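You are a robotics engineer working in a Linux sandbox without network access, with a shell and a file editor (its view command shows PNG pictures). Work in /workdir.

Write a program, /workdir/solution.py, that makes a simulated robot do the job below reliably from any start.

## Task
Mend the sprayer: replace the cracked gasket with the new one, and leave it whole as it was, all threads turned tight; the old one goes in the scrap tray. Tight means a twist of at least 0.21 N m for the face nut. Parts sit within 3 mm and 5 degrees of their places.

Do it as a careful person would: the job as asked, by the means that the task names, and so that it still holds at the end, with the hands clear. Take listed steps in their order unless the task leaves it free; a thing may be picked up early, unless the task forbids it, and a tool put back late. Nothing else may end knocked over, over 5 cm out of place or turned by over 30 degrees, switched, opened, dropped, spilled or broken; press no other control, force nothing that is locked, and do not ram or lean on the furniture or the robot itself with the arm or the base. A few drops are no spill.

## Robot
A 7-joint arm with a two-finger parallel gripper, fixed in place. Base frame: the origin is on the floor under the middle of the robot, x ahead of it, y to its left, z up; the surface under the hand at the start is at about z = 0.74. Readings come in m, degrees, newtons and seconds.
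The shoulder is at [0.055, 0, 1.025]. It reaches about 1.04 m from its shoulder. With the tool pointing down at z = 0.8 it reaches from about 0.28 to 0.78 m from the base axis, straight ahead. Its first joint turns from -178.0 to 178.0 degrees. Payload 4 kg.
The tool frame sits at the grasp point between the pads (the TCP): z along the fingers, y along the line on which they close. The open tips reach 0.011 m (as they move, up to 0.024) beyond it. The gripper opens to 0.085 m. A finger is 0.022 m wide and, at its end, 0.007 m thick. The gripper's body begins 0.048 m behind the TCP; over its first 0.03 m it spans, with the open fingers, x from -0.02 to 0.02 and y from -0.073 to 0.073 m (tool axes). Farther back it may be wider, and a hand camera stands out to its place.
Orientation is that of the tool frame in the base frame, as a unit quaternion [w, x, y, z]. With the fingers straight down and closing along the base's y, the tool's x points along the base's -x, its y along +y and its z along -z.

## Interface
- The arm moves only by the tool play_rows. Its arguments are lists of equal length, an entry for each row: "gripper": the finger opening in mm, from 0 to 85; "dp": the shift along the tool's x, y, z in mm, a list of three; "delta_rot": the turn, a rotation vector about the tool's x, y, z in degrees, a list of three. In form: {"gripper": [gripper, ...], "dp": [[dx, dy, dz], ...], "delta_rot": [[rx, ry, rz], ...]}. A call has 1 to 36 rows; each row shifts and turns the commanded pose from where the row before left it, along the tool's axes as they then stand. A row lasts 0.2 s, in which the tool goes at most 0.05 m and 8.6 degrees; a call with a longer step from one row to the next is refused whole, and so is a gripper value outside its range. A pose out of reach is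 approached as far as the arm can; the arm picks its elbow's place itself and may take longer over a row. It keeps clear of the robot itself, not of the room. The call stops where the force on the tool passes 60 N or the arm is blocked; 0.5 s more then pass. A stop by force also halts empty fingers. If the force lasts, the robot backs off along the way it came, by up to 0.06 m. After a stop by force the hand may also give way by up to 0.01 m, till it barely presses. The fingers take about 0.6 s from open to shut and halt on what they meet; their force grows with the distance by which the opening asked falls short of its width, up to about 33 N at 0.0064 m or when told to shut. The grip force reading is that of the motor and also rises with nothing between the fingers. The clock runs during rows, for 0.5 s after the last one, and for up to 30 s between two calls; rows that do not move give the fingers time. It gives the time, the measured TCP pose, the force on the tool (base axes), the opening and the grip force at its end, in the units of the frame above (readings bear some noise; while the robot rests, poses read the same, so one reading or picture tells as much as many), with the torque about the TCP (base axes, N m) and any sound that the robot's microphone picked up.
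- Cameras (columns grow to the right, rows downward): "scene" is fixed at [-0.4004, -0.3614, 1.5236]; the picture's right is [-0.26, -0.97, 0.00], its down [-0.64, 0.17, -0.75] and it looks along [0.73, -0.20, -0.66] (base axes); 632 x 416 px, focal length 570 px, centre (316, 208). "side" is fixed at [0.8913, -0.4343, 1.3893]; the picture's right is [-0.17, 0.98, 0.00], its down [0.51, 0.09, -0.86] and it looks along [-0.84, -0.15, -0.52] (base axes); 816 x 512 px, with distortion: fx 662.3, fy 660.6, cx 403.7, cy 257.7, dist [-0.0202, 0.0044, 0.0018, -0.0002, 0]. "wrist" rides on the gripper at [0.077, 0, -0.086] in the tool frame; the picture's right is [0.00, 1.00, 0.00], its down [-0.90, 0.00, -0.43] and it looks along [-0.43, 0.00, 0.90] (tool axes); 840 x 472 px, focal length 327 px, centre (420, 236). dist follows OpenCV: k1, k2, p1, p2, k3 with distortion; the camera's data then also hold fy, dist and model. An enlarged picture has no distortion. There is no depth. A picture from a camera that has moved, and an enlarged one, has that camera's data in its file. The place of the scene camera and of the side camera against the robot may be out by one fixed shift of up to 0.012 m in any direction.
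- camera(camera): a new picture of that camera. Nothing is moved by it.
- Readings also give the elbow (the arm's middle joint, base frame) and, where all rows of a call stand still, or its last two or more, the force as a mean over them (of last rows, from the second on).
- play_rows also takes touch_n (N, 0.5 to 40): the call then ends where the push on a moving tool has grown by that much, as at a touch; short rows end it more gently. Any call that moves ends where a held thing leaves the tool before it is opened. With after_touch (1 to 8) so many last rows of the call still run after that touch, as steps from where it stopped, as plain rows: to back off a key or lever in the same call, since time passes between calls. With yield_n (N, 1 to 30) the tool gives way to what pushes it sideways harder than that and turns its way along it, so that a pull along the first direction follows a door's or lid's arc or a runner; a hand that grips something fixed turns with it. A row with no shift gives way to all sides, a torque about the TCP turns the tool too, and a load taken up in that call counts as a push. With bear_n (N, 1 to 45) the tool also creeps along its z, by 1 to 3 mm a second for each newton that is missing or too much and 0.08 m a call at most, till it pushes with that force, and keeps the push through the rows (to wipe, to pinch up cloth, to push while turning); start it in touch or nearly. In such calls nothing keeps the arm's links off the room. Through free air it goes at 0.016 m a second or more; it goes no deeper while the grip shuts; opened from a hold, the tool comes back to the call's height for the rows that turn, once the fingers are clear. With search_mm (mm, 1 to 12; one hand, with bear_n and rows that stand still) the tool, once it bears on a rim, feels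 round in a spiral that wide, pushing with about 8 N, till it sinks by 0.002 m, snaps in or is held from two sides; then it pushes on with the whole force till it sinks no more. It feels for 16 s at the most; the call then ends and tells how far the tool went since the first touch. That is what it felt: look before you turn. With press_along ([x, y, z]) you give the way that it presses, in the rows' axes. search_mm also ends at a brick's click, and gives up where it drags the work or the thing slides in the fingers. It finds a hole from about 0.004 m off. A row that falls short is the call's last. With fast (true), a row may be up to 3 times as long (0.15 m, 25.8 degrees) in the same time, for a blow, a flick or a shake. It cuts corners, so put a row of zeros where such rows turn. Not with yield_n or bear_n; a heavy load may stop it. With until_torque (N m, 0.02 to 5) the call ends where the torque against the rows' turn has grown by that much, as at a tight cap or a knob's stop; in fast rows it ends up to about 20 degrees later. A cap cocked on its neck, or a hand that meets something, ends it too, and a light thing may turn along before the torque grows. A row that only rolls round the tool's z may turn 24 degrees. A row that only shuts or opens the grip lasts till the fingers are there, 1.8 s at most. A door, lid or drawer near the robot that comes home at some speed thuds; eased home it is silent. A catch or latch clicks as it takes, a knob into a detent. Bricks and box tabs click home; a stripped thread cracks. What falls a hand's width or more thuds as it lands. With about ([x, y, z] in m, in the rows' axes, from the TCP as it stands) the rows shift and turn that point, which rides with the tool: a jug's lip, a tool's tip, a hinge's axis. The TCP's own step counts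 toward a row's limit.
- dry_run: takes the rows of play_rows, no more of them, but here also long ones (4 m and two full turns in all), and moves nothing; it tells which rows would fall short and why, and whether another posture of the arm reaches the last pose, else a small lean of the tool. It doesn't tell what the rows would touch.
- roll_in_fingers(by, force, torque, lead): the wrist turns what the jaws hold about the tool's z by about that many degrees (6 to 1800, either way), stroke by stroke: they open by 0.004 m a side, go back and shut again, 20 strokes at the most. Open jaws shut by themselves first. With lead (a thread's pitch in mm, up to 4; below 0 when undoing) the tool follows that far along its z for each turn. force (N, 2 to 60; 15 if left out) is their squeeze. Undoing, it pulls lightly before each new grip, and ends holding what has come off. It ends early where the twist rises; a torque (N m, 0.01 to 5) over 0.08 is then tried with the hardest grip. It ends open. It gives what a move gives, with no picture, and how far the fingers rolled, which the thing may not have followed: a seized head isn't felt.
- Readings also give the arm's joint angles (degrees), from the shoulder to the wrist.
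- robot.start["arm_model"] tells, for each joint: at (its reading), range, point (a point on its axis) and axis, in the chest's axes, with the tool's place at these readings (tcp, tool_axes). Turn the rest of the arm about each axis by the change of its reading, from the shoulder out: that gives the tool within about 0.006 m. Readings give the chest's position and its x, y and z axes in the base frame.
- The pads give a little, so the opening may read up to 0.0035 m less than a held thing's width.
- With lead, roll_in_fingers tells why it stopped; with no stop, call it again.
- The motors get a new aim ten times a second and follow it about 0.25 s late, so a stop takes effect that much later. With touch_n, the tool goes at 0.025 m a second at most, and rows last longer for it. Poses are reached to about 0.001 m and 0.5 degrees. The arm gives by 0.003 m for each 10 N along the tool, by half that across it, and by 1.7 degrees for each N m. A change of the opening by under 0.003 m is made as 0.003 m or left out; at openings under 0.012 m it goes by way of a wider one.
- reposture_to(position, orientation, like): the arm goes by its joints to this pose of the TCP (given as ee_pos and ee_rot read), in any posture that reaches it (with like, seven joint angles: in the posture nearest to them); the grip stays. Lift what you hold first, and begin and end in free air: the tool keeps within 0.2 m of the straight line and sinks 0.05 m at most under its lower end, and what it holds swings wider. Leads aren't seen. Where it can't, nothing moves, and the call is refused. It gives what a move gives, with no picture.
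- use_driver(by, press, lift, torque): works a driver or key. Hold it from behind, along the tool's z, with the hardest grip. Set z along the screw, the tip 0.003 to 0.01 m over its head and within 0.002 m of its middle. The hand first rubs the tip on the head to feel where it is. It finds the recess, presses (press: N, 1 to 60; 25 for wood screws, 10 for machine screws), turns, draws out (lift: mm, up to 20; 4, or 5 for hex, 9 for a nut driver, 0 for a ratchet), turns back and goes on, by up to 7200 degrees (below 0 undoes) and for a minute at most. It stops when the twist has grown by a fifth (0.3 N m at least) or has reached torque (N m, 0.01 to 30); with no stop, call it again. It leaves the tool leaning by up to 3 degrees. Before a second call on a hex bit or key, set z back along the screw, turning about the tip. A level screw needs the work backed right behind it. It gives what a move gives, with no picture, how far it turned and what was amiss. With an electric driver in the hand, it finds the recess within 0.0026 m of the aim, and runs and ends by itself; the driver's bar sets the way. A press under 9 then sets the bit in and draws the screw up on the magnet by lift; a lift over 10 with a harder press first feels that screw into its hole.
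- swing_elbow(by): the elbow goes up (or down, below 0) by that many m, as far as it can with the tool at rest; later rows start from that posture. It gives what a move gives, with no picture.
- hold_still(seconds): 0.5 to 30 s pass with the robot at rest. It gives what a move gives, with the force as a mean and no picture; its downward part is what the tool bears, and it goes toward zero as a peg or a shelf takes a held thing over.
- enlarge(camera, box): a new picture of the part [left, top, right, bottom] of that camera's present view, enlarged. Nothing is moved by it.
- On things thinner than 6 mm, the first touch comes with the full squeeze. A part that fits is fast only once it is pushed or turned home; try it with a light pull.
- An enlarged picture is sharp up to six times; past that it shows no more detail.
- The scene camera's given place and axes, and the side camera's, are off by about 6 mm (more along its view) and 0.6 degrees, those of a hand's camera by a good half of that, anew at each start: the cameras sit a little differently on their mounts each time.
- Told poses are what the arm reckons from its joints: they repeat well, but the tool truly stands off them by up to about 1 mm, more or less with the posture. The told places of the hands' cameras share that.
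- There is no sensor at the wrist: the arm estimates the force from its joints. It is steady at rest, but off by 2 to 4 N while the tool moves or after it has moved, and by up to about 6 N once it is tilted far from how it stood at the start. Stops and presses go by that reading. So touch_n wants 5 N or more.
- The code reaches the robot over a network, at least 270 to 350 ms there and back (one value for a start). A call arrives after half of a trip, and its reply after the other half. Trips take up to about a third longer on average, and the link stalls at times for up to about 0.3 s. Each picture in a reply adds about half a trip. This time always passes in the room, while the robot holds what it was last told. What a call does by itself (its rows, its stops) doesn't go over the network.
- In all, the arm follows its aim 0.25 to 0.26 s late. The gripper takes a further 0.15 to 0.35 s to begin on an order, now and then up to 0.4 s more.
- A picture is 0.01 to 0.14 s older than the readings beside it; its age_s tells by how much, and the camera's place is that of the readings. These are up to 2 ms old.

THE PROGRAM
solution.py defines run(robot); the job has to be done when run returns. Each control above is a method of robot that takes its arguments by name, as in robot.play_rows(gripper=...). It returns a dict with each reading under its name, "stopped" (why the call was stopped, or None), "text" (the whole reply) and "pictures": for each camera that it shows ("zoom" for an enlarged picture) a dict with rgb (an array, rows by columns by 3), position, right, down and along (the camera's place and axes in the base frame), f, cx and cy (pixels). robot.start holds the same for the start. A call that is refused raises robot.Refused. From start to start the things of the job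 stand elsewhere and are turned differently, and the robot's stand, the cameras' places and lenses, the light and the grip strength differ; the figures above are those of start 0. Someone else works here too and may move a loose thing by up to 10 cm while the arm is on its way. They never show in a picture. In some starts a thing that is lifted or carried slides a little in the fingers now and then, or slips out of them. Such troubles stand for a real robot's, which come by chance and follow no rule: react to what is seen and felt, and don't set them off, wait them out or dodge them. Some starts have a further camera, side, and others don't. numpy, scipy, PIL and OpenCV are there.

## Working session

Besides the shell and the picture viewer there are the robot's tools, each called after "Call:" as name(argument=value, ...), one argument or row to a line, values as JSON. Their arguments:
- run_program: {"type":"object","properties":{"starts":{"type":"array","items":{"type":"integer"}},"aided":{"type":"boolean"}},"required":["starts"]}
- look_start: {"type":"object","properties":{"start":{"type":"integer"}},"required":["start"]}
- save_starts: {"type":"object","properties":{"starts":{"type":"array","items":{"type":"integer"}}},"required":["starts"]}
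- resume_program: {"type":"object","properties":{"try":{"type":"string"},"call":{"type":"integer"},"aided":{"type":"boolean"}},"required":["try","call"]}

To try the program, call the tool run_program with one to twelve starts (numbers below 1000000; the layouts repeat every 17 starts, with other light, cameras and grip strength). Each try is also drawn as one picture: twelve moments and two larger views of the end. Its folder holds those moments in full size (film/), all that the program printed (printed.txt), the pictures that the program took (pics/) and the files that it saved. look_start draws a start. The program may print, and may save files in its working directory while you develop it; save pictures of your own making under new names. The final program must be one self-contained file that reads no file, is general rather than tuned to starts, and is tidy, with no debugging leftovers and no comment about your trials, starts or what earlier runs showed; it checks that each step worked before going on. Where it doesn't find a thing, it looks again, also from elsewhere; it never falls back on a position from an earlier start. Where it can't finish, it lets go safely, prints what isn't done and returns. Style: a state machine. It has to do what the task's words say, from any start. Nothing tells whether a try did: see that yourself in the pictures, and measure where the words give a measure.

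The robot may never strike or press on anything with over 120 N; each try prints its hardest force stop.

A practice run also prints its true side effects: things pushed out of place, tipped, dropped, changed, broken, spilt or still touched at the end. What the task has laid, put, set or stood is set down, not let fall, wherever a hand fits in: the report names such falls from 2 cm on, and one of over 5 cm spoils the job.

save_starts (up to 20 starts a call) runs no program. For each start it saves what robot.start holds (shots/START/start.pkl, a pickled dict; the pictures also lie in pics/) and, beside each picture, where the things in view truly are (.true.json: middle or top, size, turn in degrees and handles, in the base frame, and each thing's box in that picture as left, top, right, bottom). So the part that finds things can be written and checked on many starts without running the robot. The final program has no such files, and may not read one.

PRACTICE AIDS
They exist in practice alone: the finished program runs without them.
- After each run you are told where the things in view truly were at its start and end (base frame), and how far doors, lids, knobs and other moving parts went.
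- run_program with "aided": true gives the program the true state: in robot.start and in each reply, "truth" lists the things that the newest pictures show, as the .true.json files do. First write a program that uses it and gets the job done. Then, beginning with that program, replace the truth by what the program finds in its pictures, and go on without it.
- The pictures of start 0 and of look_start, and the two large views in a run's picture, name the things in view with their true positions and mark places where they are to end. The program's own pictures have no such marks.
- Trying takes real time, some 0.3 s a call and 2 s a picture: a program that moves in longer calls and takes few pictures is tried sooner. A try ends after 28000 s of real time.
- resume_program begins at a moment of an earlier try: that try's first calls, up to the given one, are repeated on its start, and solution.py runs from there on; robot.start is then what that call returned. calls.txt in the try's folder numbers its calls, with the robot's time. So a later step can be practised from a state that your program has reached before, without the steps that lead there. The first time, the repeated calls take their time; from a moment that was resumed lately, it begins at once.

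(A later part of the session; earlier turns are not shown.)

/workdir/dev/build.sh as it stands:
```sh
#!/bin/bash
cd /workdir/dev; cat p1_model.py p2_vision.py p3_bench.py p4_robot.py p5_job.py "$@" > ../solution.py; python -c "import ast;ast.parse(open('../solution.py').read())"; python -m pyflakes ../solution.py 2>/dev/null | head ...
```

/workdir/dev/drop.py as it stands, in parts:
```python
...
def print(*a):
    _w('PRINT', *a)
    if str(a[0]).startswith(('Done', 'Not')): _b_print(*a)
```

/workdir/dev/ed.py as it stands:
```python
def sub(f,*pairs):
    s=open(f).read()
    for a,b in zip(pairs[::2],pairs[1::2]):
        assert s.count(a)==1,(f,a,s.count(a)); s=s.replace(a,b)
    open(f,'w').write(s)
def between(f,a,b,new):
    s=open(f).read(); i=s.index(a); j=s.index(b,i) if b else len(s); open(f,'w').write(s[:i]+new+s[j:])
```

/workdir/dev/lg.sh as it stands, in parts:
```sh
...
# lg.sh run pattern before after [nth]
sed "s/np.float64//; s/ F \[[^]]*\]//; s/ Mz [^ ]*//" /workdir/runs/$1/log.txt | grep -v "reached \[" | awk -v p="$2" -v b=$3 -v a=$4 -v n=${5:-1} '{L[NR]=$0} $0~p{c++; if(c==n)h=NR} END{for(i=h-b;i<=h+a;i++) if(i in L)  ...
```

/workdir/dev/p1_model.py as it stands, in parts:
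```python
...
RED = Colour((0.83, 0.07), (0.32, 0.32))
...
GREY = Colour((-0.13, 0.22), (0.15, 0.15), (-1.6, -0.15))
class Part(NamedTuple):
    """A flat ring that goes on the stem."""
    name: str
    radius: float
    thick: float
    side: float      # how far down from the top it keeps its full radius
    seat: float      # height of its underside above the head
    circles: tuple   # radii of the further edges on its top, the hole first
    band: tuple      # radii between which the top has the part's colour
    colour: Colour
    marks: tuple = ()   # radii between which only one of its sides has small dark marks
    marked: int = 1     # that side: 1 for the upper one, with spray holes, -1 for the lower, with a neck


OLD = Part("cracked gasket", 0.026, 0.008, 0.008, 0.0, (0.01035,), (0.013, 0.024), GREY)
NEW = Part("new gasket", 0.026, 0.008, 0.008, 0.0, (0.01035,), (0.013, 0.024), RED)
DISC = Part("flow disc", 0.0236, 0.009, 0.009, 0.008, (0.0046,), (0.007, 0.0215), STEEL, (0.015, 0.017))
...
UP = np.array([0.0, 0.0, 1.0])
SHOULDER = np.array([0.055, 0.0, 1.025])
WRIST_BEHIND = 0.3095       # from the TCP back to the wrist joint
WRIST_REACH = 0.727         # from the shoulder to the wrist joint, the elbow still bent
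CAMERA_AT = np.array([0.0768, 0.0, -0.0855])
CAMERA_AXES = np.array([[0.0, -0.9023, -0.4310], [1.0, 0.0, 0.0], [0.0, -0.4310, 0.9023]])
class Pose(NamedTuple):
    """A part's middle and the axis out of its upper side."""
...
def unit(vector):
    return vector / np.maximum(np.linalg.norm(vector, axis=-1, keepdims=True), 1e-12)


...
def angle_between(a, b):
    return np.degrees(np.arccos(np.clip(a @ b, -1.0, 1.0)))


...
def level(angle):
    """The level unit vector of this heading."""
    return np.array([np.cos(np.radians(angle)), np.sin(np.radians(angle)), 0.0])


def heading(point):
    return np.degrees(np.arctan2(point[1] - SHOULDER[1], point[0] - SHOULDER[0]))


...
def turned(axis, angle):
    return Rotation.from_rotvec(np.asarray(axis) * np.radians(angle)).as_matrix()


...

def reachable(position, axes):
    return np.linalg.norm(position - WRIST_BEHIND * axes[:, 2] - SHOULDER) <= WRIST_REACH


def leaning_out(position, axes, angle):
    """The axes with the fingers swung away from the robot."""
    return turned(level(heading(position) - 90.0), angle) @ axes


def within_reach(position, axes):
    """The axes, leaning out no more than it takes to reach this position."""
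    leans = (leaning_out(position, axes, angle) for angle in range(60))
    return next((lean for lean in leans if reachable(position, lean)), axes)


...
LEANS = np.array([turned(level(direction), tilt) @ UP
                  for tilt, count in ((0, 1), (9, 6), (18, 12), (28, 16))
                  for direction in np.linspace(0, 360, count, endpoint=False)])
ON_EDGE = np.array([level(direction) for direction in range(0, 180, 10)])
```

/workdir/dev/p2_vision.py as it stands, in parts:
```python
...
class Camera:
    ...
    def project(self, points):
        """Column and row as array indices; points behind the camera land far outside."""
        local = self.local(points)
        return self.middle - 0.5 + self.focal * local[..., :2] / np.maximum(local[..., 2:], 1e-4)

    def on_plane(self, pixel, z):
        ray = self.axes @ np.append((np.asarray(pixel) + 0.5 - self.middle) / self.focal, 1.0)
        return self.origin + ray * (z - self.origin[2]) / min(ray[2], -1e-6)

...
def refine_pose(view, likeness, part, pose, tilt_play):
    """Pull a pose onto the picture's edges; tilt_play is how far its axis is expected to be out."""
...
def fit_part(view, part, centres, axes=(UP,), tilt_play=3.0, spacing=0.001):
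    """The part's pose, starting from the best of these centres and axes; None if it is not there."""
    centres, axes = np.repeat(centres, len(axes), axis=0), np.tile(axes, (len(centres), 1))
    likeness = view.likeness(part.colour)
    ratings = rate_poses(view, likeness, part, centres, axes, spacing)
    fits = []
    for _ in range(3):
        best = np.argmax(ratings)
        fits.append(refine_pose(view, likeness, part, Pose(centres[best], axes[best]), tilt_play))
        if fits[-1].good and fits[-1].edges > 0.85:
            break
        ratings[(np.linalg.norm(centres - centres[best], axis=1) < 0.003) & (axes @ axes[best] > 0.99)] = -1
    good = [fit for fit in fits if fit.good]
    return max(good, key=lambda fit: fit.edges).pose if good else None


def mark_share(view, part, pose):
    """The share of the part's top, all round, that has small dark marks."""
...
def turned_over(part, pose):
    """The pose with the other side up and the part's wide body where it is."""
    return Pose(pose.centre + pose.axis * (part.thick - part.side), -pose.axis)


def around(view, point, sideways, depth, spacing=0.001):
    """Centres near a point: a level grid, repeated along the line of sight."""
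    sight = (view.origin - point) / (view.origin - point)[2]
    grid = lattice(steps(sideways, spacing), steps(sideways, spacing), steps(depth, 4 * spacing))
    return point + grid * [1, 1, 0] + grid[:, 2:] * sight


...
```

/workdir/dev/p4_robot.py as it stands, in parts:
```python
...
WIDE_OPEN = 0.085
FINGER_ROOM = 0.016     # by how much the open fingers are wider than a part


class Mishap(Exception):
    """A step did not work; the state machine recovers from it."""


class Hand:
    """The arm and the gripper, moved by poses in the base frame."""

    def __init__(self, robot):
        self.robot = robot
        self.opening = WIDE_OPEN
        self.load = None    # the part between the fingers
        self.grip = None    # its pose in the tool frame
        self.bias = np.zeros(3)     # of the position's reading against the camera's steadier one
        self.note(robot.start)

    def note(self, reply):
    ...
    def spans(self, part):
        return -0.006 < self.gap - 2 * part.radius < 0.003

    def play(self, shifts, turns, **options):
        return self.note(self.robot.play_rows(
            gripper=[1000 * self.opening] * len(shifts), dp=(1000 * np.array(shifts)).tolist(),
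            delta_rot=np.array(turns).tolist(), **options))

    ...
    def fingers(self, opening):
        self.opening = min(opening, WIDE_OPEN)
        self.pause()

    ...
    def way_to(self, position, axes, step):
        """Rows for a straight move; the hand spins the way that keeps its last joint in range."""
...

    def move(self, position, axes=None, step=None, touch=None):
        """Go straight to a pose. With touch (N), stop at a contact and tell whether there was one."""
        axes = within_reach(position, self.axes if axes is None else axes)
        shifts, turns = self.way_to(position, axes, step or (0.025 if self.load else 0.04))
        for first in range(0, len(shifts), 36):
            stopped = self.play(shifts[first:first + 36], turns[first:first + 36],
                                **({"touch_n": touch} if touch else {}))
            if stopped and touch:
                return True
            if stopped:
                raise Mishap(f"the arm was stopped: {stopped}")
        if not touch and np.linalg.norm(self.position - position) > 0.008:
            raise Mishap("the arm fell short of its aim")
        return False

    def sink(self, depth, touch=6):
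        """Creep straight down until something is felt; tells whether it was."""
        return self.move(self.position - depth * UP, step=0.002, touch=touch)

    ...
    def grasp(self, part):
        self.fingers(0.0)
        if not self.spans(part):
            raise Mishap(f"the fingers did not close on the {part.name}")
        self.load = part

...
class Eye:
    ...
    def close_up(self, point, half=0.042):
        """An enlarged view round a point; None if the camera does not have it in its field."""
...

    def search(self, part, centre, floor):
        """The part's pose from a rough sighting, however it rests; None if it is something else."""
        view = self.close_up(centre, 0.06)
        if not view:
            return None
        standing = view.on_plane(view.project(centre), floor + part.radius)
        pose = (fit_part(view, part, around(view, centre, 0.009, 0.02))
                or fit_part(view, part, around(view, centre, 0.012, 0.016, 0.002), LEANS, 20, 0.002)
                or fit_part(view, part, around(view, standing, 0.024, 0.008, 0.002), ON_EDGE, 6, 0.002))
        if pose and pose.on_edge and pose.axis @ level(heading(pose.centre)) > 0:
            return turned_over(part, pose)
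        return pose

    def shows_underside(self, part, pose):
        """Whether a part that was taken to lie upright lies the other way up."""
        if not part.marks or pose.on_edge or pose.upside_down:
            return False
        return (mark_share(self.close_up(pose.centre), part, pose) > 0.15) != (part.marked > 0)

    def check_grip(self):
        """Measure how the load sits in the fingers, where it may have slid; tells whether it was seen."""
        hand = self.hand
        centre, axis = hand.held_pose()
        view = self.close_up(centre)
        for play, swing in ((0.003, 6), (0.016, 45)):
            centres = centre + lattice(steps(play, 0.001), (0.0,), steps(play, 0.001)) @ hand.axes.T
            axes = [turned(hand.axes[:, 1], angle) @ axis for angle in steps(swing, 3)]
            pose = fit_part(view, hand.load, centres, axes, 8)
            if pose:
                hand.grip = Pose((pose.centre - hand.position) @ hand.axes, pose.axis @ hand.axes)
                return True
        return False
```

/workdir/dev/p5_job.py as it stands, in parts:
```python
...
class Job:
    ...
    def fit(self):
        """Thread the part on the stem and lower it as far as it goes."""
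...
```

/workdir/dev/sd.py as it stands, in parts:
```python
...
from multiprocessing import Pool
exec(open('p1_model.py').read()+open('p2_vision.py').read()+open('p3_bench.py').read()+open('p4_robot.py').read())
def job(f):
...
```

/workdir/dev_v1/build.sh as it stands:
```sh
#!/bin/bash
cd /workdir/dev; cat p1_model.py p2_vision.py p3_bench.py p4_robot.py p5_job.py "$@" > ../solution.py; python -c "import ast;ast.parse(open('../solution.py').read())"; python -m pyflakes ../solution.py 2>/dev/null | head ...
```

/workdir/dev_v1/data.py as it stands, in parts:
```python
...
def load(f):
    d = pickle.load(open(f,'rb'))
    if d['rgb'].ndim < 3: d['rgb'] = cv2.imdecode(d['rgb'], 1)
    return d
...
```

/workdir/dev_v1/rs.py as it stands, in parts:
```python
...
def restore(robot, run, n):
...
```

```bash
cd /workdir/dev; sed -n '176,232p' ../runs/027_start21/log.txt | sed "s/np.float64//; s/ Mz [^ ]*//" | cut -c1-250; sed -n '448,520p' ../runs/027_start21/log.txt | grep -v "fit " | cut -c1-230
```

```text
  376.0 PRINT marks 0.04 tt 180
  379.8    #96 play 4  [323.6, -775.4, 965.3] j7 -45.8 F [0.3, 0.3, -1.6] gap 74.5 0.1 
  382.2    #97 play 7  [315.3, -769.3, 965.5] j7 19.9 F [0.8, 0.4, -2.9] gap 74.5 0.0 
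  384.1    #98 play 4  [314.6, -769.6, 813.1] j7 24.0 F [1.4, 0.8, -2.7] gap 74.5 0.1 
  384.1    #99 enlarge [347, 236, 499, 388]
  384.1       reached [0.1, 0.7, -0.1] reading [-0.2, -0.3, -0.4]
  384.1       fit spray face ok e0.99 c0.97 t178.6 [319.9, -781.5, 747.0] err [-0.1, 0.5, -0.0] tt 180   0.2s
  385.9    #100 play 1  [313.8, -771.4, 794.1] j7 24.4 F [0.6, 0.8, -2.6] gap 74.5 0.0 
  388.4    #101 play 8 {'touch_n': 8} [313.8, -769.3, 762.1] j7 25.5 F [-0.2, 0.5, -1.9] gap 74.5 0.0 
  388.4    #102 enlarge [307, 210, 547, 451]
  390.0    #103 play 1  [313.8, -770.7, 762.1] j7 25.0 F [-0.5, 0.9, -2.1] gap 74.5 0.0 
  392.3    #104 play 3  [314.3, -770.9, 762.6] j7 25.0 F [-0.9, 1.2, 0.4] gap 57.6 43.7 
  394.4    #105 play 6 {'touch_n': 12} [314.2, -770.4, 787.3] j7 24.4 F [0.1, 1.0, -4.6] gap 57.6 43.1 
  394.4 STATE carry spray face
  394.4    #106 enlarge [323, 196, 528, 402]
  394.4       fit spray face ok e1.00 c0.98 t179.4 [320.2, -781.3, 771.6] err [0.2, 0.7, -0.4] tt 180 tool [-2.1, -0.1, 20.6]  0.1s
  394.4 STATE park spray face
  397.7    #107 play 8  [314.2, -769.7, 964.8] j7 19.8 F [0.4, -0.8, -3.4] gap 57.6 43.5 
  401.5    #108 play 15  [193.3, -419.8, 964.6] j7 0.6 F [-0.2, -0.5, -0.7] gap 57.6 43.4 
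  402.8    #109 play 2  [193.3, -420.9, 924.1] j7 0.1 F [0.2, 0.4, 0.2] gap 57.6 43.8 
  402.8    #110 camera 
  402.8       reached [0.2, -0.4, -0.8] reading [-0.1, 0.1, -0.4]
  402.8 STATE park spray face
  405.8    #111 play 5  [288.7, -372.6, 925.0] j7 -2.6 F [-2.5, -0.2, -1.4] gap 57.6 43.6 
  405.8    #112 camera 
  405.8       reached [0.2, -0.3, 0.3] reading [-0.8, 0.3, -0.5]
  405.8 STATE park spray face
  408.9    #113 play 5  [192.4, -420.5, 924.8] j7 0.4 F [1.1, 0.6, -0.7] gap 57.6 43.2 
  408.9    #114 camera 
  408.9       reached [-0.3, -0.3, -0.2] reading [-0.4, 0.4, -0.1]
  411.4    #115 play 2  [192.6, -420.2, 965.2] j7 0.6 F [-0.6, -0.8, -2.3] gap 57.6 43.7 
  413.5    #116 play 6  [197.1, -434.1, 965.1] j7 0.1 F [-1.6, 0.0, -0.8] gap 56.5 39.6 out of reach, approached as far as the arm can: row 6 (row 6: joint 6 at its end (1 is at the shoulder); short by 0.002 m and 5.0 degrees)
  415.5    #117 play 6  [198.2, -436.0, 816.3] j7 0.0 F [-1.6, 0.7, 0.5] gap 56.5 40.1 
  415.5    #118 enlarge [323, 197, 528, 402]
  415.5       reached [0.2, -0.2, -1.2] reading [0.0, -0.2, 0.2]
  415.5       fit spray face ok e0.99 c0.78 t89.5 [193.5, -420.2, 800.9] err [0.5, 0.8, -0.1] tt 90 tool [-0.6, -0.3, 22.0]  0.1s
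  421.1    #119 play 18 {'touch_n': 6} [198.4, -435.8, 783.9] j7 0.1 F [-2.6, -0.4, 2.2] gap 56.5 39.4 stopped in row 18: TOUCH
  422.9    #120 play 3  [198.4, -435.8, 783.9] j7 0.1 F [-2.6, -0.5, 2.0] gap 72.4 0.1 
  424.2    #121 play 2  [198.4, -435.5, 833.7] j7 0.2 F [-1.7, -0.8, -0.2] gap 72.4 0.0 
  424.2    #122 enlarge [334, 97, 515, 279]
  424.2       reached [-0.0, -0.6, -0.4] reading [0.0, 0.9, 0.2]
  424.2       fit spray face ok e0.97 c1.00 t90.3 [194.5, -419.8, 768.5] err [-0.5, 1.2, -0.5] tt 90   0.1s
  424.2 STATE next spray face
  424.2 STATE find flow disc
  426.4    #123 play 4  [197.7, -436.7, 910.6] j7 -0.9 F [-1.8, -0.7, 1.0] gap 85.3 0.1 out of reach, approached as far as the arm can: row 3 (row 3: joint 6 at its end (1 is at the shoulder); short by 0.023 m and 0.0 degrees)
  426.4 PRINT FIND: the arm fell short of its aim
  426.4 STATE recover flow disc
  427.9    #124 play 3  [197.8, -436.6, 910.3] j7 -0.9 F [-1.7, -0.8, 1.0] gap 85.3 0.1 
  428.9    #125 play 1  [198.8, -436.8, 915.2] j7 -1.0 F [-2.0, -0.3, 1.0] gap 85.3 0.0 out of reach, approached as far as the arm can: row 1 (row 1: joint 6 at its end (1 is at the shoulder); short by 0.009 m and 1.0 degrees)
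  428.9 PRINT RECOVER: the arm fell short of its aim
  428.9 STATE recover flow disc
  430.4    #126 play 3  [198.8, -436.8, 915.4] j7 -1.0 F [-2.0, -0.3, 1.0] gap 85.3 0.0 
  431.4    #127 play 1  [198.3, -437.1, 919.1] j7 -0.9 F [-2.0, 0.1, 0.1] gap 85.3 0.0 out of reach, approached as far as the arm can: row 1 (row 1: joint 6 at its end (1 is at the shoulder); short by 0.006 m and 0.0 degrees)
  431.4 STATE find flow disc
  432.5    #128 play 2  [198.0, -438.1, 924.9] j7 -0.8 F [-2.1, 0.3, 0.7] gap 85.3 0.1 out of reach, approached as far as the arm can: row 1 (row 1: joint 6 at its end (1 is at the shoulder); short by 0.018 m and 1.0 degrees)
  432.5 PRINT FIND: the arm fell short of its aim
  432.5 STATE recover flow disc
  611.2 PRINT PICK: the cracked gasket is no longer there
  611.2 STATE recover cracked gasket
  613.6    #249 play 3  [-252.0, -473.0, 814.7] j7 29.4 F [1.5, 1.3, -2.0] Mz 0.05 gap 68.4 0.0 
  615.0    #250 play 3  [-251.2, -473.9, 925.2] j7 25.2 F [2.4, 0.7, -3.4] Mz -0.25 gap 68.4 0.1 
  615.0 STATE find cracked gasket
  616.6    #251 play 1  [-251.2, -473.7, 964.5] j7 22.5 F [1.2, 0.9, -3.5] Mz -0.14 gap 85.3 0.0 
  619.2    #252 play 7  [-259.6, -492.6, 965.1] j7 -1.4 F [0.5, 0.3, 0.1] Mz 0.05 gap 85.3 0.1 
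  620.4    #253 play 1  [-259.9, -492.2, 924.9] j7 -1.7 F [-0.4, 0.2, -0.5] Mz 0.09 gap 85.3 0.1 
  620.4    #254 camera 
  620.4       reached [-0.4, 0.1, 0.0] reading [0.1, 0.3, -0.3]
  620.4    #255 enlarge [370, 136, 473, 239]
  623.2    #256 play 1  [-259.9, -492.2, 925.3] j7 -1.7 F [-0.4, 0.4, -0.5] Mz 0.09 gap 85.3 0.0 
  623.2    #257 camera 
  623.2       reached [-0.4, 0.1, 0.1] reading [0.1, 0.3, 0.1]
  623.2    #258 enlarge [565, 0, 738, 129]
  623.2    #259 enlarge [737, 134, 840, 275]
  623.2    #260 enlarge [757, 412, 840, 472]
  623.2 STATE pick cracked gasket
  634.4    #261 play 1  [-259.4, -493.0, 963.9] j7 -1.4 F [-1.2, 0.4, 0.8] Mz 0.01 gap 68.4 0.0 
  640.1    #262 play 36  [-466.0, 252.3, 966.1] j7 118.9 F [0.1, -0.1, 0.8] Mz 0.14 gap 68.4 0.1 out of reach, approached as far as the arm can: row 20 (row 20: joint 1 at its end (1 is at the shoulder); short by 0.027 m and 0.0 d
  641.1    #263 play 36  [-466.7, 252.6, 967.1] j7 120.0 F [0.1, 0.2, 0.5] Mz 0.1 gap 68.4 0.0 out of reach, approached as far as the arm can: row 1 (row 1: joint 1 at its end (1 is at the shoulder); short by 0.04 m and 0.0 degree
  642.2    #264 play 36  [-467.7, 253.2, 967.4] j7 119.8 F [0.5, 0.1, 0.3] Mz 0.02 gap 68.4 0.0 out of reach, approached as far as the arm can: row 1 (row 1: joint 1 at its end (1 is at the shoulder); short by 0.039 m and 0.0 degr
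  643.2    #265 play 36  [-468.7, 253.8, 967.1] j7 120.1 F [1.1, -0.3, 0.4] Mz 0.1 gap 68.4 0.1 out of reach, approached as far as the arm can: row 1 (row 1: joint 1 at its end (1 is at the shoulder); short by 0.039 m and 0.0 degr
  644.4    #266 play 36  [-469.5, 253.9, 967.3] j7 119.9 F [0.8, -0.2, 0.0] Mz 0.08 gap 68.4 0.0 out of reach, approached as far as the arm can: row 1 (row 1: joint 1 at its end (1 is at the shoulder); short by 0.039 m and 0.0 deg
  645.4    #267 play 36  [-470.3, 254.3, 967.9] j7 119.6 F [0.8, -0.1, -0.3] Mz 0.07 gap 68.4 0.0 out of reach, approached as far as the arm can: row 1 (row 1: joint 1 at its end (1 is at the shoulder); short by 0.039 m and 0.0 de
  646.5    #268 play 36  [-471.1, 254.7, 968.2] j7 120.3 F [0.7, -0.5, 0.2] Mz 0.0 gap 68.4 0.1 out of reach, approached as far as the arm can: row 1 (row 1: joint 1 at its end (1 is at the shoulder); short by 0.039 m and 0.0 degr
  647.5    #269 play 36  [-472.1, 255.2, 968.1] j7 120.1 F [0.9, -0.3, 0.1] Mz -0.02 gap 68.4 0.0 out of reach, approached as far as the arm can: row 1 (row 1: joint 1 at its end (1 is at the shoulder); short by 0.039 m and 0.0 de
  648.6    #270 play 36  [-473.5, 254.7, 967.8] j7 120.4 F [1.2, 0.5, 0.6] Mz 0.06 gap 68.4 0.0 out of reach, approached as far as the arm can: row 1 (row 1: joint 1 at its end (1 is at the shoulder); short by 0.039 m and 0.0 degr
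  649.7    #271 play 36  [-474.2, 254.8, 968.8] j7 120.1 F [1.2, 0.4, -0.2] Mz 0.02 gap 68.4 0.0 out of reach, approached as far as the arm can: row 1 (row 1: joint 1 at its end (1 is at the shoulder); short by 0.039 m and 0.0 deg
  650.8    #272 play 36  [-475.3, 255.2, 969.0] j7 120.4 F [0.8, 0.3, -0.2] Mz 0.0 gap 68.4 0.0 out of reach, approached as far as the arm can: row 1 (row 1: joint 1 at its end (1 is at the shoulder); short by 0.039 m and 0.0 degr
  651.8    #273 play 36  [-476.1, 255.4, 969.1] j7 120.6 F [0.8, 0.6, -0.4] Mz 0.04 gap 68.4 0.1 out of reach, approached as far as the arm can: row 1 (row 1: joint 1 at its end (1 is at the shoulder); short by 0.039 m and 0.0 deg
  652.9    #274 play 36  [-477.0, 255.9, 969.1] j7 120.4 F [1.3, 0.7, -0.4] Mz 0.09 gap 68.4 0.0 out of reach, approached as far as the arm can: row 1 (row 1: joint 1 at its end (1 is at the shoulder); short by 0.039 m and 0.0 deg
  654.0    #275 play 36  [-478.2, 256.2, 969.3] j7 120.7 F [1.5, 0.4, -0.7] Mz 0.0 gap 68.4 0.1 out of reach, approached as far as the arm can: row 1 (row 1: joint 1 at its end (1 is at the shoulder); short by 0.039 m and 0.0 degr
  655.1    #276 play 36  [-480.0, 256.3, 969.9] j7 120.3 F [0.8, 0.1, -0.7] Mz 0.02 gap 68.4 0.0 out of reach, approached as far as the arm can: row 1 (row 1: joint 1 at its end (1 is at the shoulder); short by 0.039 m and 0.0 deg
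  656.2    #277 play 36  [-480.2, 256.2, 970.6] j7 120.6 F [0.3, -0.3, -1.6] Mz -0.08 gap 68.4 0.0 out of reach, approached as far as the arm can: row 1 (row 1: joint 1 at its end (1 is at the shoulder); short by 0.039 m and 0.0 d
  657.3    #278 play 36  [-481.3, 256.4, 970.8] j7 120.4 F [0.7, -0.3, -1.3] Mz -0.13 gap 68.4 0.1 out of reach, approached as far as the arm can: row 1 (row 1: joint 1 at its end (1 is at the shoulder); short by 0.039 m and 0.0 d
  658.4    #279 play 36  [-483.0, 256.4, 970.5] j7 120.6 F [0.4, -0.2, -0.5] Mz 0.04 gap 68.4 0.0 out of reach, approached as far as the arm can: row 1 (row 1: joint 1 at its end (1 is at the shoulder); short by 0.039 m and 0.0 de
  659.4    #280 play 36  [-483.9, 257.0, 970.6] j7 120.8 F [0.2, -0.2, -0.2] Mz 0.01 gap 68.4 0.1 out of reach, approached as far as the arm can: row 1 (row 1: joint 1 at its end (1 is at the shoulder); short by 0.039 m and 0.0 de
  660.5    #281 play 36  [-485.4, 256.8, 971.0] j7 120.9 F [-0.3, -0.6, -0.2] Mz 0.07 gap 68.4 0.0 out of reach, approached as far as the arm can: row 1 (row 1: joint 1 at its end (1 is at the shoulder); short by 0.039 m and 0.0 d
  661.5    #282 play 36  [-486.5, 257.1, 970.8] j7 120.7 F [0.1, -0.3, -0.3] Mz 0.07 gap 68.4 0.1 out of reach, approached as far as the arm can: row 1 (row 1: joint 1 at its end (1 is at the shoulder); short by 0.039 m and 0.0 de
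  662.8    #283 play 36  [-488.1, 257.3, 971.4] j7 120.8 F [1.0, 0.0, -0.6] Mz -0.08 gap 68.4 0.1 out of reach, approached as far as the arm can: row 1 (row 1: joint 1 at its end (1 is at the shoulder); short by 0.039 m and 0.0 de
  663.9    #284 play 36  [-489.1, 257.1, 971.9] j7 120.5 F [1.1, -0.3, -0.4] Mz -0.01 gap 68.4 0.0 out of reach, approached as far as the arm can: row 1 (row 1: joint 1 at its end (1 is at the shoulder); short by 0.039 m and 0.0 d
  664.9    #285 play 36  [-490.4, 256.9, 972.0] j7 120.3 F [1.3, -0.3, -0.4] Mz 0.01 gap 68.4 0.2 out of reach, approached as far as the arm can: row 1 (row 1: joint 1 at its end (1 is at the shoulder); short by 0.039 m and 0.0 de
  666.1    #286 play 36  [-491.3, 256.9, 971.9] j7 120.9 F [0.8, -0.1, -0.3] Mz 0.11 gap 68.4 0.0 out of reach, approached as far as the arm can: row 1 (row 1: joint 1 at its end (1 is at the shoulder); short by 0.039 m and 0.0 de
  667.2    #287 play 36  [-493.2, 256.9, 972.2] j7 120.5 F [1.4, 0.1, 0.0] Mz 0.02 gap 68.4 0.1 out of reach, approached as far as the arm can: row 1 (row 1: joint 1 at its end (1 is at the shoulder); short by 0.039 m and 0.0 degr
  668.2    #288 play 36  [-494.0, 257.3, 972.4] j7 120.3 F [1.4, -0.2, 0.0] Mz -0.02 gap 68.4 0.1 out of reach, approached as far as the arm can: row 1 (row 1: joint 1 at its end (1 is at the shoulder); short by 0.039 m and 0.0 de
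  669.3    #289 play 36  [-495.4, 256.5, 972.4] j7 120.6 F [1.4, 0.2, 0.3] Mz 0.03 gap 68.4 0.0 out of reach, approached as far as the arm can: row 1 (row 1: joint 1 at its end (1 is at the shoulder); short by 0.039 m and 0.0 degr
  670.4    #290 play 36  [-496.4, 257.0, 973.5] j7 120.3 F [1.7, 0.0, 0.0] Mz -0.04 gap 68.4 0.2 out of reach, approached as far as the arm can: row 1 (row 1: joint 1 at its end (1 is at the shoulder); short by 0.039 m and 0.0 deg
  671.4    #291 play 36  [-498.1, 256.5, 973.6] j7 120.5 F [0.7, 0.0, -0.1] Mz 0.05 gap 68.4 0.0 out of reach, approached as far as the arm can: row 1 (row 1: joint 1 at its end (1 is at the shoulder); short by 0.039 m and 0.0 deg
  672.5    #292 play 36  [-499.0, 257.0, 973.4] j7 120.6 F [0.2, -0.1, 0.5] Mz 0.07 gap 68.4 0.0 out of reach, approached as far as the arm can: row 1 (row 1: joint 1 at its end (1 is at the shoulder); short by 0.039 m and 0.0 deg
  673.5    #293 play 36  [-500.3, 256.5, 973.5] j7 120.9 F [1.0, 0.3, 0.3] Mz 0.05 gap 68.4 0.0 out of reach, approached as far as the arm can: row 1 (row 1: joint 1 at its end (1 is at the shoulder); short by 0.039 m and 0.0 degr
  674.6    #294 play 36  [-502.2, 256.5, 974.2] j7 120.4 F [1.3, -0.3, 0.4] Mz -0.04 gap 68.4 0.0 out of reach, approached as far as the arm can: row 1 (row 1: joint 1 at its end (1 is at the shoulder); short by 0.039 m and 0.0 de
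  675.6    #295 play 36  [-503.9, 256.7, 974.0] j7 120.8 F [1.6, 0.1, 0.8] Mz 0.03 gap 68.4 0.1 out of reach, approached as far as the arm can: row 1 (row 1: joint 1 at its end (1 is at the shoulder); short by 0.039 m and 0.0 degr
  676.7    #296 play 36  [-505.3, 256.2, 974.5] j7 120.5 F [1.7, 0.8, 0.5] Mz 0.18 gap 68.4 0.0 out of reach, approached as far as the arm can: row 1 (row 1: joint 1 at its end (1 is at the shoulder); short by 0.039 m and 0.0 degr
  677.8    #297 play 36  [-506.0, 256.7, 974.4] j7 120.3 F [1.9, 0.6, 0.4] Mz 0.12 gap 68.4 0.1 out of reach, approached as far as the arm can: row 1 (row 1: joint 1 at its end (1 is at the shoulder); short by 0.039 m and 0.0 degr
  678.8    #298 play 36  [-507.4, 256.0, 975.4] j7 120.4 F [1.3, 1.1, -0.6] Mz 0.02 gap 68.4 0.0 out of reach, approached as far as the arm can: row 1 (row 1: joint 1 at its end (1 is at the shoulder); short by 0.039 m and 0.0 deg
  679.9    #299 play 36  [-508.4, 255.5, 975.3] j7 120.6 F [0.9, 1.3, -0.1] Mz 0.04 gap 68.4 0.0 out of reach, approached as far as the arm can: row 1 (row 1: joint 1 at its end (1 is at the shoulder); short by 0.039 m and 0.0 deg
  681.0    #300 play 36  [-510.2, 255.5, 975.2] j7 120.2 F [1.1, 1.3, 0.3] Mz 0.03 gap 68.4 0.1 out of reach, approached as far as the arm can: row 1 (row 1: joint 1 at its end (1 is at the shoulder); short by 0.039 m and 0.0 degr
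  682.0    #301 play 27  [-511.5, 254.8, 975.6] j7 119.9 F [1.3, 1.2, 0.7] Mz 0.02 gap 68.4 0.1 out of reach, approached as far as the arm can: row 1 (row 1: joint 1 at its end (1 is at the shoulder); short by 0.039 m and 0.0 degr
  682.0 PRINT PICK: the arm fell short of its aim
  682.0 STATE recover cracked gasket
  683.5    #302 play 3  [-511.5, 254.8, 975.5] j7 119.9 F [1.3, 1.2, 0.6] Mz 0.04 gap 68.4 0.2 
  684.6    #303 play 1  [-511.5, 254.7, 975.5] j7 119.9 F [1.3, 1.2, 0.6] Mz 0.04 gap 68.4 0.0 
```

```bash
cd /workdir; python - <<'E'
import pickle,glob
f=sorted(glob.glob('shots/*/start.pkl'))[0]
s=pickle.load(open(f,'rb'))
print(f, [k for k in s])
import pprint; pprint.pprint(s['arm_model'],width=200)
E
```

```text
shots/0/start.pkl ['stopped', 'text', 'clock', 'ee_pos', 'ee_rot', 'ft_force', 'moment', 'finger_gap', 'finger_force', 'joint angles', 'elbow', 'chest position', 'chest axes', 'pictures', 'arm_model']
{'at': [-86.21, 9.77, 20.89, 74.52, -3.51, 96.33, -73.56],
 'axis': [[0.0, 0.0, 1.0], [0.9978, 0.066, 0.0], [-0.0112, 0.1694, -0.9855], [0.9554, -0.289, -0.0605], [0.2814, 0.9532, -0.1103], [0.9591, -0.2831, 0.0003], [-0.0003, 0.0001, 1.0]],
 'point': [[0.06, 0.0, -0.1284], [0.0546, -0.0004, 0.0], [0.0506, -0.0364, 0.2073], [0.0591, -0.0739, 0.4143], [0.0065, -0.2744, 0.4369], [-0.0231, -0.3754, 0.4485], [-0.0229, -0.3755, 0.2811]],
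 'range': [[-175.0, 175.0], [-126.0, 126.0], [-175.0, 175.0], [2.0, 145.0], [-175.0, 175.0], [-117.0, 117.0], [-175.0, 175.0]],
 'slides': [False, False, False, False, False, False, False],
 'tcp': [-0.0229, -0.3755, 0.139],
 'tool_axes': [[-1.0, 0.0001, -0.0003], [0.0001, 1.0, -0.0001], [0.0003, -0.0001, -1.0]]}
```

```bash
cd /workdir/runs; grep -h "fit face nut ok" 027_start25/log.txt | tail -n +7 | cut -c1-170 | head -24; echo; grep -h "fit .* ok .* t\(8[0-9]\|9[0-9]\)\." 02[3-7]*/log.txt | grep -v xxx | cut -c9-150 | head -30
```

```text
   43.5       fit face nut ok e0.97 c0.99 t0.3 [300.5, -614.7, 878.0] err [0.5, 0.3, -0.0] tt 0  seat [0.1, -0.0, 0.1] 0.1s
  269.7       fit face nut ok e0.92 c0.95 t0.8 [300.6, -614.5, 898.8] err [0.6, 0.5, -0.2] tt 1 tool [-0.2, -0.0, 18.9] seat [0.2, 0.1, 21.0] 0.1s
  285.6       fit face nut ok e0.79 c0.64 t93.9 [-5.4, -635.2, 689.2] err [-257.4, -45.2, -72.8] tt 90   0.9s
  328.1       fit face nut ok e0.93 c0.50 t99.2 [251.4, -738.4, 801.6] err [-0.6, -148.4, 39.6] tt 90   0.7s
  342.2       fit face nut ok e0.94 c0.50 t102.1 [252.4, -737.3, 791.8] err [0.4, -147.3, 29.8] tt 90   0.2s
  368.5       fit face nut ok e0.94 c0.50 t99.0 [251.6, -738.7, 801.0] err [-0.4, -148.7, 39.0] tt 90   0.7s
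  382.6       fit face nut ok e0.99 c0.50 t102.0 [268.0, -736.4, 784.9] err [16.0, -146.4, 22.9] tt 90   0.1s
  416.4       fit face nut ok e0.93 c0.50 t99.0 [251.2, -739.0, 800.4] err [-0.8, -149.0, 38.4] tt 90   0.7s
  427.6       fit face nut ok e0.99 c0.50 t101.8 [267.2, -736.6, 784.6] err [15.2, -146.6, 22.6] tt 90   0.2s
  450.2       fit face nut ok e0.76 c0.50 t104.0 [4867.9, 5022.6, -2953.4] err [4615.9, 5612.6, -3715.4] tt 90   0.8s

      fit spray face ok e0.99 c0.78 t89.5 [193.5, -420.2, 800.9] err [0.5, 0.8, -0.1] tt 90 tool [-0.6, -0.3, 22.0]  0.1s
      fit spray face ok e0.97 c1.00 t90.3 [194.5, -419.8, 768.5] err [-0.5, 1.2, -0.5] tt 90   0.1s
      fit flow disc ok e0.95 c0.93 t89.4 [289.9, -372.4, 796.8] err [-0.1, 0.6, -0.2] tt 90 tool [-6.3, 0.2, 22.7]  0.1s
      fit flow disc ok e0.97 c1.00 t89.7 [289.5, -372.9, 763.3] err [0.5, 0.1, -0.7] tt 90   0.1s
      fit cracked gasket ok e0.63 c0.75 t94.9 [-259.6, -492.1, 757.6] err [-963.6, 361.9, -8.4] tt 90   0.9s
      fit cracked gasket ok e1.00 c0.41 t94.9 [-15638.3, 54639.7, -20333.4] err [-16342.3, 55493.7, -21099.4] tt 90   0.8s
      fit spray face ok e1.00 c0.99 t90.1 [175.5, -399.1, 802.9] err [0.5, -0.1, -0.1] tt 90 tool [-1.8, 0.3, 21.8]  0.1s
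      fit spray face ok e0.98 c1.00 t90.0 [178.3, -397.6, 768.3] err [0.3, 0.4, -0.7] tt 90   0.2s
      fit flow disc ok e0.92 c0.88 t90.0 [343.0, -370.0, 797.7] err [0.0, 0.0, -0.3] tt 90 tool [-7.3, 0.2, 20.4]  0.1s
      fit flow disc ok e0.97 c1.00 t89.8 [343.2, -369.2, 762.9] err [0.2, -0.2, -1.1] tt 90   0.1s
      fit face nut ok e0.79 c0.64 t93.9 [-5.4, -635.2, 689.2] err [-257.4, -45.2, -72.8] tt 90   0.9s
      fit face nut ok e0.93 c0.50 t99.2 [251.4, -738.4, 801.6] err [-0.6, -148.4, 39.6] tt 90   0.7s
      fit face nut ok e0.94 c0.50 t99.0 [251.6, -738.7, 801.0] err [-0.4, -148.7, 39.0] tt 90   0.7s
      fit face nut ok e0.93 c0.50 t99.0 [251.2, -739.0, 800.4] err [-0.8, -149.0, 38.4] tt 90   0.7s
      fit spray face ok e1.00 c0.99 t89.9 [194.4, -366.7, 802.6] err [-0.6, -0.7, -0.4] tt 90 tool [-0.5, -0.1, 20.9]  0.1s
      fit spray face ok e0.97 c1.00 t90.2 [193.4, -366.1, 767.0] err [-0.6, -1.1, -1.0] tt 90   0.1s
```

```bash
cd /workdir/runs; grep -h "SLIP\|slipped" -B3 01[09]*/log.txt 022*/log.txt | grep -v "reached\|fit " | cut -c1-200 | head -40; cat ../dev/rs.py
```

```text
  677.1    #213 play 6  [278.0, -477.4, 925.1] j7 7.2 F [-0.8, 0.1, 0.2] Mz -0.06 gap 0.0 32.3 heard: thud / stopped in row 6: the held thing left the tool; the commanded pose is now the measured one
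  677.1 PRINT FIT: the face nut slipped out of the fingers
--
  345.4 STATE park flow disc
  347.5    #75 play 1  [713.5, 200.3, 924.5] j7 1.4 F [-0.1, 0.5, 0.0] Mz -0.15 gap 45.6 42.5 
  350.0    #76 play 6  [592.6, 272.8, 926.0] j7 0.9 F [-0.2, -0.6, -0.1] Mz -0.16 gap 0.0 26.2 heard: thud / stopped in row 6: the held thing left the tool; the commanded pose is now the measured one
  350.0 PRINT PARK: the flow disc slipped out of the fingers
--
  319.3 STATE park spray face
  321.1    #64 play 1  [299.2, -614.7, 924.1] j7 4.8 F [1.0, -0.2, -0.4] Mz -0.16 gap 57.2 0.1 
  322.1    #65 play 6  [298.5, -608.8, 923.8] j7 4.9 F [3.1, 0.3, 1.7] Mz -0.12 gap 2.8 1.0 stopped in row 1: the held thing left the tool; the commanded pose is now the measured one
  322.1 PRINT PARK: the spray face slipped out of the fingers
--
  350.3    #84 play 20 {'touch_n': 6} [376.0, -494.8, 781.5] j7 6.8 F [3.9, 0.3, -0.2] Mz -0.04 gap 43.2 2.2 stopped in row 8: the held thing left the tool; the commanded pose is now the measured one
  350.3 PRINT PARK: the spray face slipped out of the fingers
--
  554.5    #220 play 6  [491.7, -497.9, 924.8] j7 3.3 F [2.4, -0.8, -1.3] Mz -0.1 gap 57.6 37.7 
  556.9    #221 play 9  [338.1, -591.9, 924.5] j7 3.9 F [1.8, 0.5, 1.5] Mz 0.03 gap 28.0 2.9 heard: thud / stopped in row 8: the held thing left the tool; the commanded pose is now the measured one
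  556.9 PRINT FIT: the spray face slipped out of the fingers

# ---- dev: restore a Job from a view's pickle
def restore(robot, run, n):
    import pickle, glob
    f = [g for g in sorted(glob.glob('/workdir/runs/%s/v*.pkl' % run)) if int(g[-7:-4]) <= n][-1]
    d = pickle.load(open(f, 'rb'))
    r = _Proxy(robot); p = robot.camera(camera='wrist'); r.start = dict(robot.start, pictures=p['pictures'])
    if 'ee_pos' not in r.start: r.start.update(robot.hold_still(seconds=0.5), pictures=p['pictures'])
    j = _S['job'] = Job(r)
    j.eye.mount, j.eye.wood, j.bench.z, j.bench.stem, j.calibrated = d['mount'], d['wood'], d['z'], d['stem'], True
    return j
```

```bash
cd /workdir/dev; cat > g1.py <<'E'

def run(robot):
    j = restore(robot, '027_start23', 245); h = j.hand
    h.opening = 0.068
    z0 = h.position.copy()
    for op in (0.049, 0.048, 0.047, 0.045):
        h.fingers(op); _b.print(op, h.gap)
        h.move(z0 + 0.03 * UP, step=0.005)
        h.load = OLD; h.grip = Pose(np.array([0, 0, 0.018]), -UP); j.eye.check_grip(); h.load = None
        h.move(z0, step=0.005); h.fingers(0.068)
    for op in (0.047,):
        h.move(z0 + 0.03 * UP); h.fingers(op)
E
./build.sh harness.py rs.py g1.py
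```

```text
1386 ../solution.py
```

Call:
resume_program(
  try="027_start23",
  call=245,
  aided=true,
)

```text
start 23: the program ran to its end; ended at 617 s after 23 calls; force stops 0; side effects: none; picture: runs/028_start23/film.png
truly, at the start (base frame, m): new gasket middle [0.032, -0.564, 0.76], turned -163.0 degrees; spray face middle [0.3, -0.615, 0.864], turned -180.0 degrees; face nut middle [0.3, -0.615, 0.878], turned -180.0 degrees; cracked gasket middle [0.3, -0.615, 0.844], turned -180.0 degrees; scrap top [0.07, -0.695, 0.744], turned 180.0 degrees; gasket peg middle [0.032, -0.564, 0.753], turned -163.0 degrees
truly, at the end (base frame, m): new gasket middle [0.032, -0.564, 0.76], turned -163.0 degrees; flow disc middle [0.343, -0.369, 0.764], turned -142.0 degrees; spray face middle [0.178, -0.398, 0.769], turned 16.0 degrees; face nut middle [0.409, -0.504, 0.747], turned -6.0 degrees; cracked gasket middle [0.161, -0.565, 0.744], turned 46.0 degrees; scrap top [0.061, -0.705, 0.744], turned 174.0 degrees; gasket peg middle [0.032, -0.564, 0.753], turned -163.0 degrees; scrap tray middle [0.061, -0.705, 0.752], turned 174.0 degrees; leaflet middle [0.323, -0.873, 0.873], turned 177.0 degrees
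0.049 0.0508
0.048 0.0504
0.047 0.0499
0.045 0.0488
```

```bash
cd /workdir/runs; cut -c1-190 028_start23/log.txt | tail -22
```

```text
  592.9    #7 play 6  [161.0, -565.4, 790.3] j7 7.3 F [0.4, -0.3, 0.9] Mz -0.44 gap 50.4 6.0 
  592.9    #8 enlarge [310, 194, 520, 404]
  592.9       reached [0.0, -0.5, -0.8] reading [-0.4, 0.3, -0.0]
  592.9       fit cracked gasket ok e0.97 c1.00 t1.3 [161.3, -564.5, 770.8] err [0.3, 0.5, -2.2] tt 0 tool [-1.4, 0.1, 19.4]  0.1s
  595.5    #9 play 6  [161.3, -564.8, 761.6] j7 7.7 F [1.3, 0.8, 1.5] Mz -0.19 gap 50.4 5.6 
  597.2    #10 play 3  [161.3, -564.7, 761.6] j7 7.5 F [0.8, 0.5, 1.0] Mz -0.17 gap 67.9 0.1 
  599.0    #11 play 3  [161.3, -564.8, 762.0] j7 7.5 F [0.7, 1.1, 3.4] Mz -0.17 gap 49.9 8.8 
  601.0    #12 play 6  [161.7, -565.2, 789.7] j7 7.1 F [0.8, 0.1, -0.9] Mz -0.27 gap 49.6 8.2 
  601.0    #13 enlarge [310, 194, 520, 404]
  601.0       reached [0.7, -0.6, -1.4] reading [-0.3, 0.5, 0.0]
  601.0       fit cracked gasket ok e0.88 c1.00 t1.7 [161.7, -563.8, 769.0] err [-0.3, 1.2, -3.0] tt 0 tool [-2.3, 0.1, 20.6]  0.2s
  603.6    #14 play 6  [161.1, -564.9, 761.8] j7 7.6 F [-1.4, 0.3, 2.0] Mz -0.16 gap 49.9 8.7 
  605.4    #15 play 3  [160.7, -564.6, 761.2] j7 7.6 F [-0.7, 0.6, 0.1] Mz -0.19 gap 68.4 0.1 
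  607.7    #16 play 3  [160.7, -564.6, 761.7] j7 7.6 F [-0.9, 0.7, 0.3] Mz -0.19 gap 48.8 12.7 
  609.7    #17 play 6  [161.8, -565.1, 790.9] j7 7.2 F [0.6, -1.7, -2.6] Mz -0.29 gap 48.8 12.3 
  609.7    #18 enlarge [310, 194, 520, 404]
  609.7       reached [0.4, -0.3, -0.3] reading [0.2, 0.2, 0.1]
  609.7       fit cracked gasket ok e0.76 c1.00 t2.6 [161.4, -563.1, 769.4] err [-0.6, 1.9, -3.6] tt 0 tool [-2.6, 0.1, 21.3]  0.5s
  612.7    #19 play 6  [160.6, -564.5, 761.4] j7 7.7 F [2.0, -2.6, 3.1] Mz -0.11 gap 48.8 12.7 
  614.5    #20 play 3  [160.8, -564.6, 760.5] j7 7.7 F [2.6, -2.9, 1.1] Mz -0.05 gap 68.4 0.0 
  615.5    #21 play 1  [161.3, -564.9, 791.3] j7 7.4 F [0.9, -1.6, -0.3] Mz -0.26 gap 68.4 0.2 
  617.3    #22 play 3  [161.2, -565.2, 791.2] j7 7.4 F [1.0, -1.7, 0.1] Mz -0.28 gap 47.3 0.0 
```

```bash
cd /workdir/dev; cat ed.py; rm -rf ../dev_v2; cp -r ../dev ../dev_v2; python - <<'E'
from ed import sub, between
# ---- model
sub('p1_model.py',
'''WRIST_BEHIND = 0.3095       # from the TCP back to the wrist joint
WRIST_REACH = 0.727         # from the shoulder to the wrist joint, the elbow still bent
''','''UPPER_ARM, FOREARM = 0.4208, 0.3143
WRIST_BEHIND = 0.3095       # from the TCP back to the wrist joint
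WRIST_REACH = 0.727         # from the shoulder to the wrist joint, the elbow still bent
WRIST_BEND = 111            # between the forearm and the fingers, with a margin
''',
'''def reachable(position, axes):
    return np.linalg.norm(position - WRIST_BEHIND * axes[:, 2] - SHOULDER) <= WRIST_REACH
''','''def reachable(position, axes):
    """Whether the arm, its elbow up, can take this pose."""
    wrist = position - WRIST_BEHIND * axes[:, 2] - SHOULDER
    span = np.linalg.norm(wrist)
    if not UPPER_ARM - FOREARM < span < WRIST_REACH:
        return False
    dip = np.degrees(np.arccos((span ** 2 + FOREARM ** 2 - UPPER_ARM ** 2) / (2 * span * FOREARM)))
    forearm = turned(unit(np.cross(UP, wrist)), dip) @ unit(wrist)
    return angle_between(forearm, axes[:, 2]) < WRIST_BEND
''',
'''    marked: int = 1     # that side: 1 for the upper one, with spray holes, -1 for the lower, with a neck

''','''    marked: int = 1     # that side: 1 for the upper one, with spray holes, -1 for the lower, with a neck
    soft: bool = False

''',
'(0.013, 0.024), GREY)','(0.013, 0.024), GREY, soft=True)',
'(0.013, 0.024), RED)','(0.013, 0.024), RED, soft=True)')
# ---- vision
sub('p2_vision.py',
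'''        fits.append(refine_pose(view, likeness, part, Pose(centres[best], axes[best]), tilt_play))
        if fits[-1].good and fits[-1].edges > 0.85:
            break
''','''        fit = refine_pose(view, likeness, part, Pose(centres[best], axes[best]), tilt_play)
        if fit.good and np.linalg.norm(fit.pose.centre - centres[best]) < 0.03:
            fits.append(fit)
            if fit.edges > 0.85:
                break
''',
'''    good = [fit for fit in fits if fit.good]
    return max(good, key=lambda fit: fit.edges).pose if good else None
''','''    return max(fits, key=lambda fit: fit.edges).pose if fits else None
''')
# ---- robot
sub('p4_robot.py',
'''FINGER_ROOM = 0.016     # by how much the open fingers are wider than a part
''','''FINGER_ROOM = 0.016     # by how much the open fingers are wider than a part
SOFT_SQUEEZE = 0.0035   # by how much they are narrower than a rubber part that they hold
''',
'''    """A step did not work; the state machine recovers from it."""

''','''    """A step did not work; the state machine recovers from it."""


class Impasse(Exception):
    """The job cannot be taken any further."""

''',
'''        self.bias = np.zeros(3)     # of the position's reading against the camera's steadier one
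''','''        self.bias = np.zeros(3)     # of the position's reading against the camera's steadier one
        self.knocks = 0
''',
'''        return -0.006 < self.gap - 2 * part.radius < 0.003
''','''        """Whether the fingers are held apart by something as wide as this part."""
        return self.gap > self.opening + 0.001 and -0.006 < self.gap - 2 * part.radius < 0.003
''',
'''        self.fingers(0.0)
        if not self.spans(part):''','''        self.fingers(2 * part.radius - SOFT_SQUEEZE if part.soft else 0.0)
        if not self.spans(part):''')
between('p4_robot.py','    def move(self','    def sink(','''    def move(self, position, axes=None, step=None, touch=None):
        """Go straight to a pose. With touch (N), stop at a contact and tell whether there was one."""
        start, axes = self.position, within_reach(position, self.axes if axes is None else axes)
        shifts, turns = self.way_to(position, axes, step or (0.025 if self.load else 0.04))
        for first in range(0, len(shifts), 36):
            stopped = self.play(shifts[first:first + 36], turns[first:first + 36],
                                **({"touch_n": touch} if touch else {}))
            if stopped and touch:
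                return True
            if stopped:
                self.knocks += 1
                raise Mishap(f"the arm was stopped: {stopped}")
            aim = start + (position - start) * min((first + 36) / len(shifts), 1)
            if np.linalg.norm(self.position - aim) > 0.008:
                raise Mishap("the arm fell short of its aim")
        return False

''')
between('p4_robot.py','    def search(self','    def check_grip(','''    def search(self, part, centre, floor):
        """The part's pose from a rough sighting, however it rests; None if it is something else."""
        view = self.close_up(centre, 0.06)
        if not view:
            return None
        pose = (fit_part(view, part, around(view, centre, 0.009, 0.02))
                or fit_part(view, part, around(view, centre, 0.012, 0.016, 0.002), LEANS, 20, 0.002))
        if pose and pose.centre[2] > floor - 0.008:
            return pose
        standing = view.on_plane(view.project(centre), floor + part.radius)
        pose = fit_part(view, part, around(view, standing, 0.024, 0.008, 0.002), ON_EDGE, 6, 0.002)
        if not pose or not -0.008 < pose.centre[2] - standing[2] < 0.016:
            return None
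        return turned_over(part, pose) if pose.axis @ level(heading(pose.centre)) > 0 else pose

    def shows_underside(self, part, pose):
        """Whether a part that was taken to lie upright lies the other way up."""
        if not part.marks or pose.on_edge or pose.upside_down:
            return False
        return (mark_share(self.close_up(pose.centre), part, pose) > 0.19) != (part.marked > 0)

''')
E
grep -n "on_edge\|upside_down" p5_job.py; cat f1.py
```

```text
def sub(f,*pairs):
    s=open(f).read()
    for a,b in zip(pairs[::2],pairs[1::2]):
        assert s.count(a)==1,(f,a,s.count(a)); s=s.replace(a,b)
    open(f,'w').write(s)
def between(f,a,b,new):
    s=open(f).read(); i=s.index(a); j=s.index(b,i) if b else len(s); open(f,'w').write(s[:i]+new+s[j:])
138:        near = -pose.axis if pose.upside_down else pose.axis
147:        leans = (SLANT,) if pose.upside_down else steps(SLANT, 5)
213:        self.poses[part] = Pose(at_height(held.centre, centre[2]), unit(held.axis * [1, 1, 0]) if held.on_edge else UP)
def run(robot):
    j = restore(robot, '022_start10', 116); h = j.hand
    j.stack = []; j.scrapped = True
    try:
        j.rise(); j.go(at_height(j.bench.stem - 0.06 * level(heading(j.bench.stem)), j.bench.z + 0.3)); j.look_round()
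        for part, pl in ((FACE, (0.52, -0.33)), (DISC, (0.43, -0.36)), (NUT, (0.34, -0.40))):
            j.part = part
            j.poses[part] = Pose(np.array(_S['truth'][part.name]['centre']), UP)
            pose = j.locate(part)
            j.take_hold(part, pose); j.lift(); j.set_down(np.array([*pl, j.bench.z])); pose = j.poses[part]
            yaw = heading(pose.centre) + 90
            for step in range(2):
                a0, a1 = (pointing_down(yaw) @ turned((0, 1, 0), l) for l in (45, -45))
                p0 = grip_position(part, pose, a0)
                j.descend_on(part, p0, a0); h.grasp(part)
                h.grip = Pose((pose.centre - p0) @ a0, pose.axis @ a0)
                h.move(h.position + 0.06 * UP); j.eye.close_up(h.held_pose().centre)
                c = at_height(pose.centre, j.bench.z + (part.radius if step == 0 else part.thick / 2))
                h.move(c - a1 @ h.grip.centre + 0.03 * UP, a1); j.eye.close_up(h.held_pose().centre)
                h.sink(0.04); pose = h.held_pose(); h.release(part); h.move(h.position + 0.05 * UP)
                j.eye.close_up(pose.centre)
                j.go_over(pose.centre); j.eye.overview(); j.eye.close_up(pose.centre, 0.055)
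                _w('TRUTH', _S['truth'][part.name], 'believed', _mm(pose.centre), pose.axis.round(2))
                h.move(at_height(pose.centre, pose.centre[2] + 0.07)); j.eye.close_up(pose.centre)
    except Exception: _w(_tb.format_exc()); _b.print(_tb.format_exc()[-600:])
```

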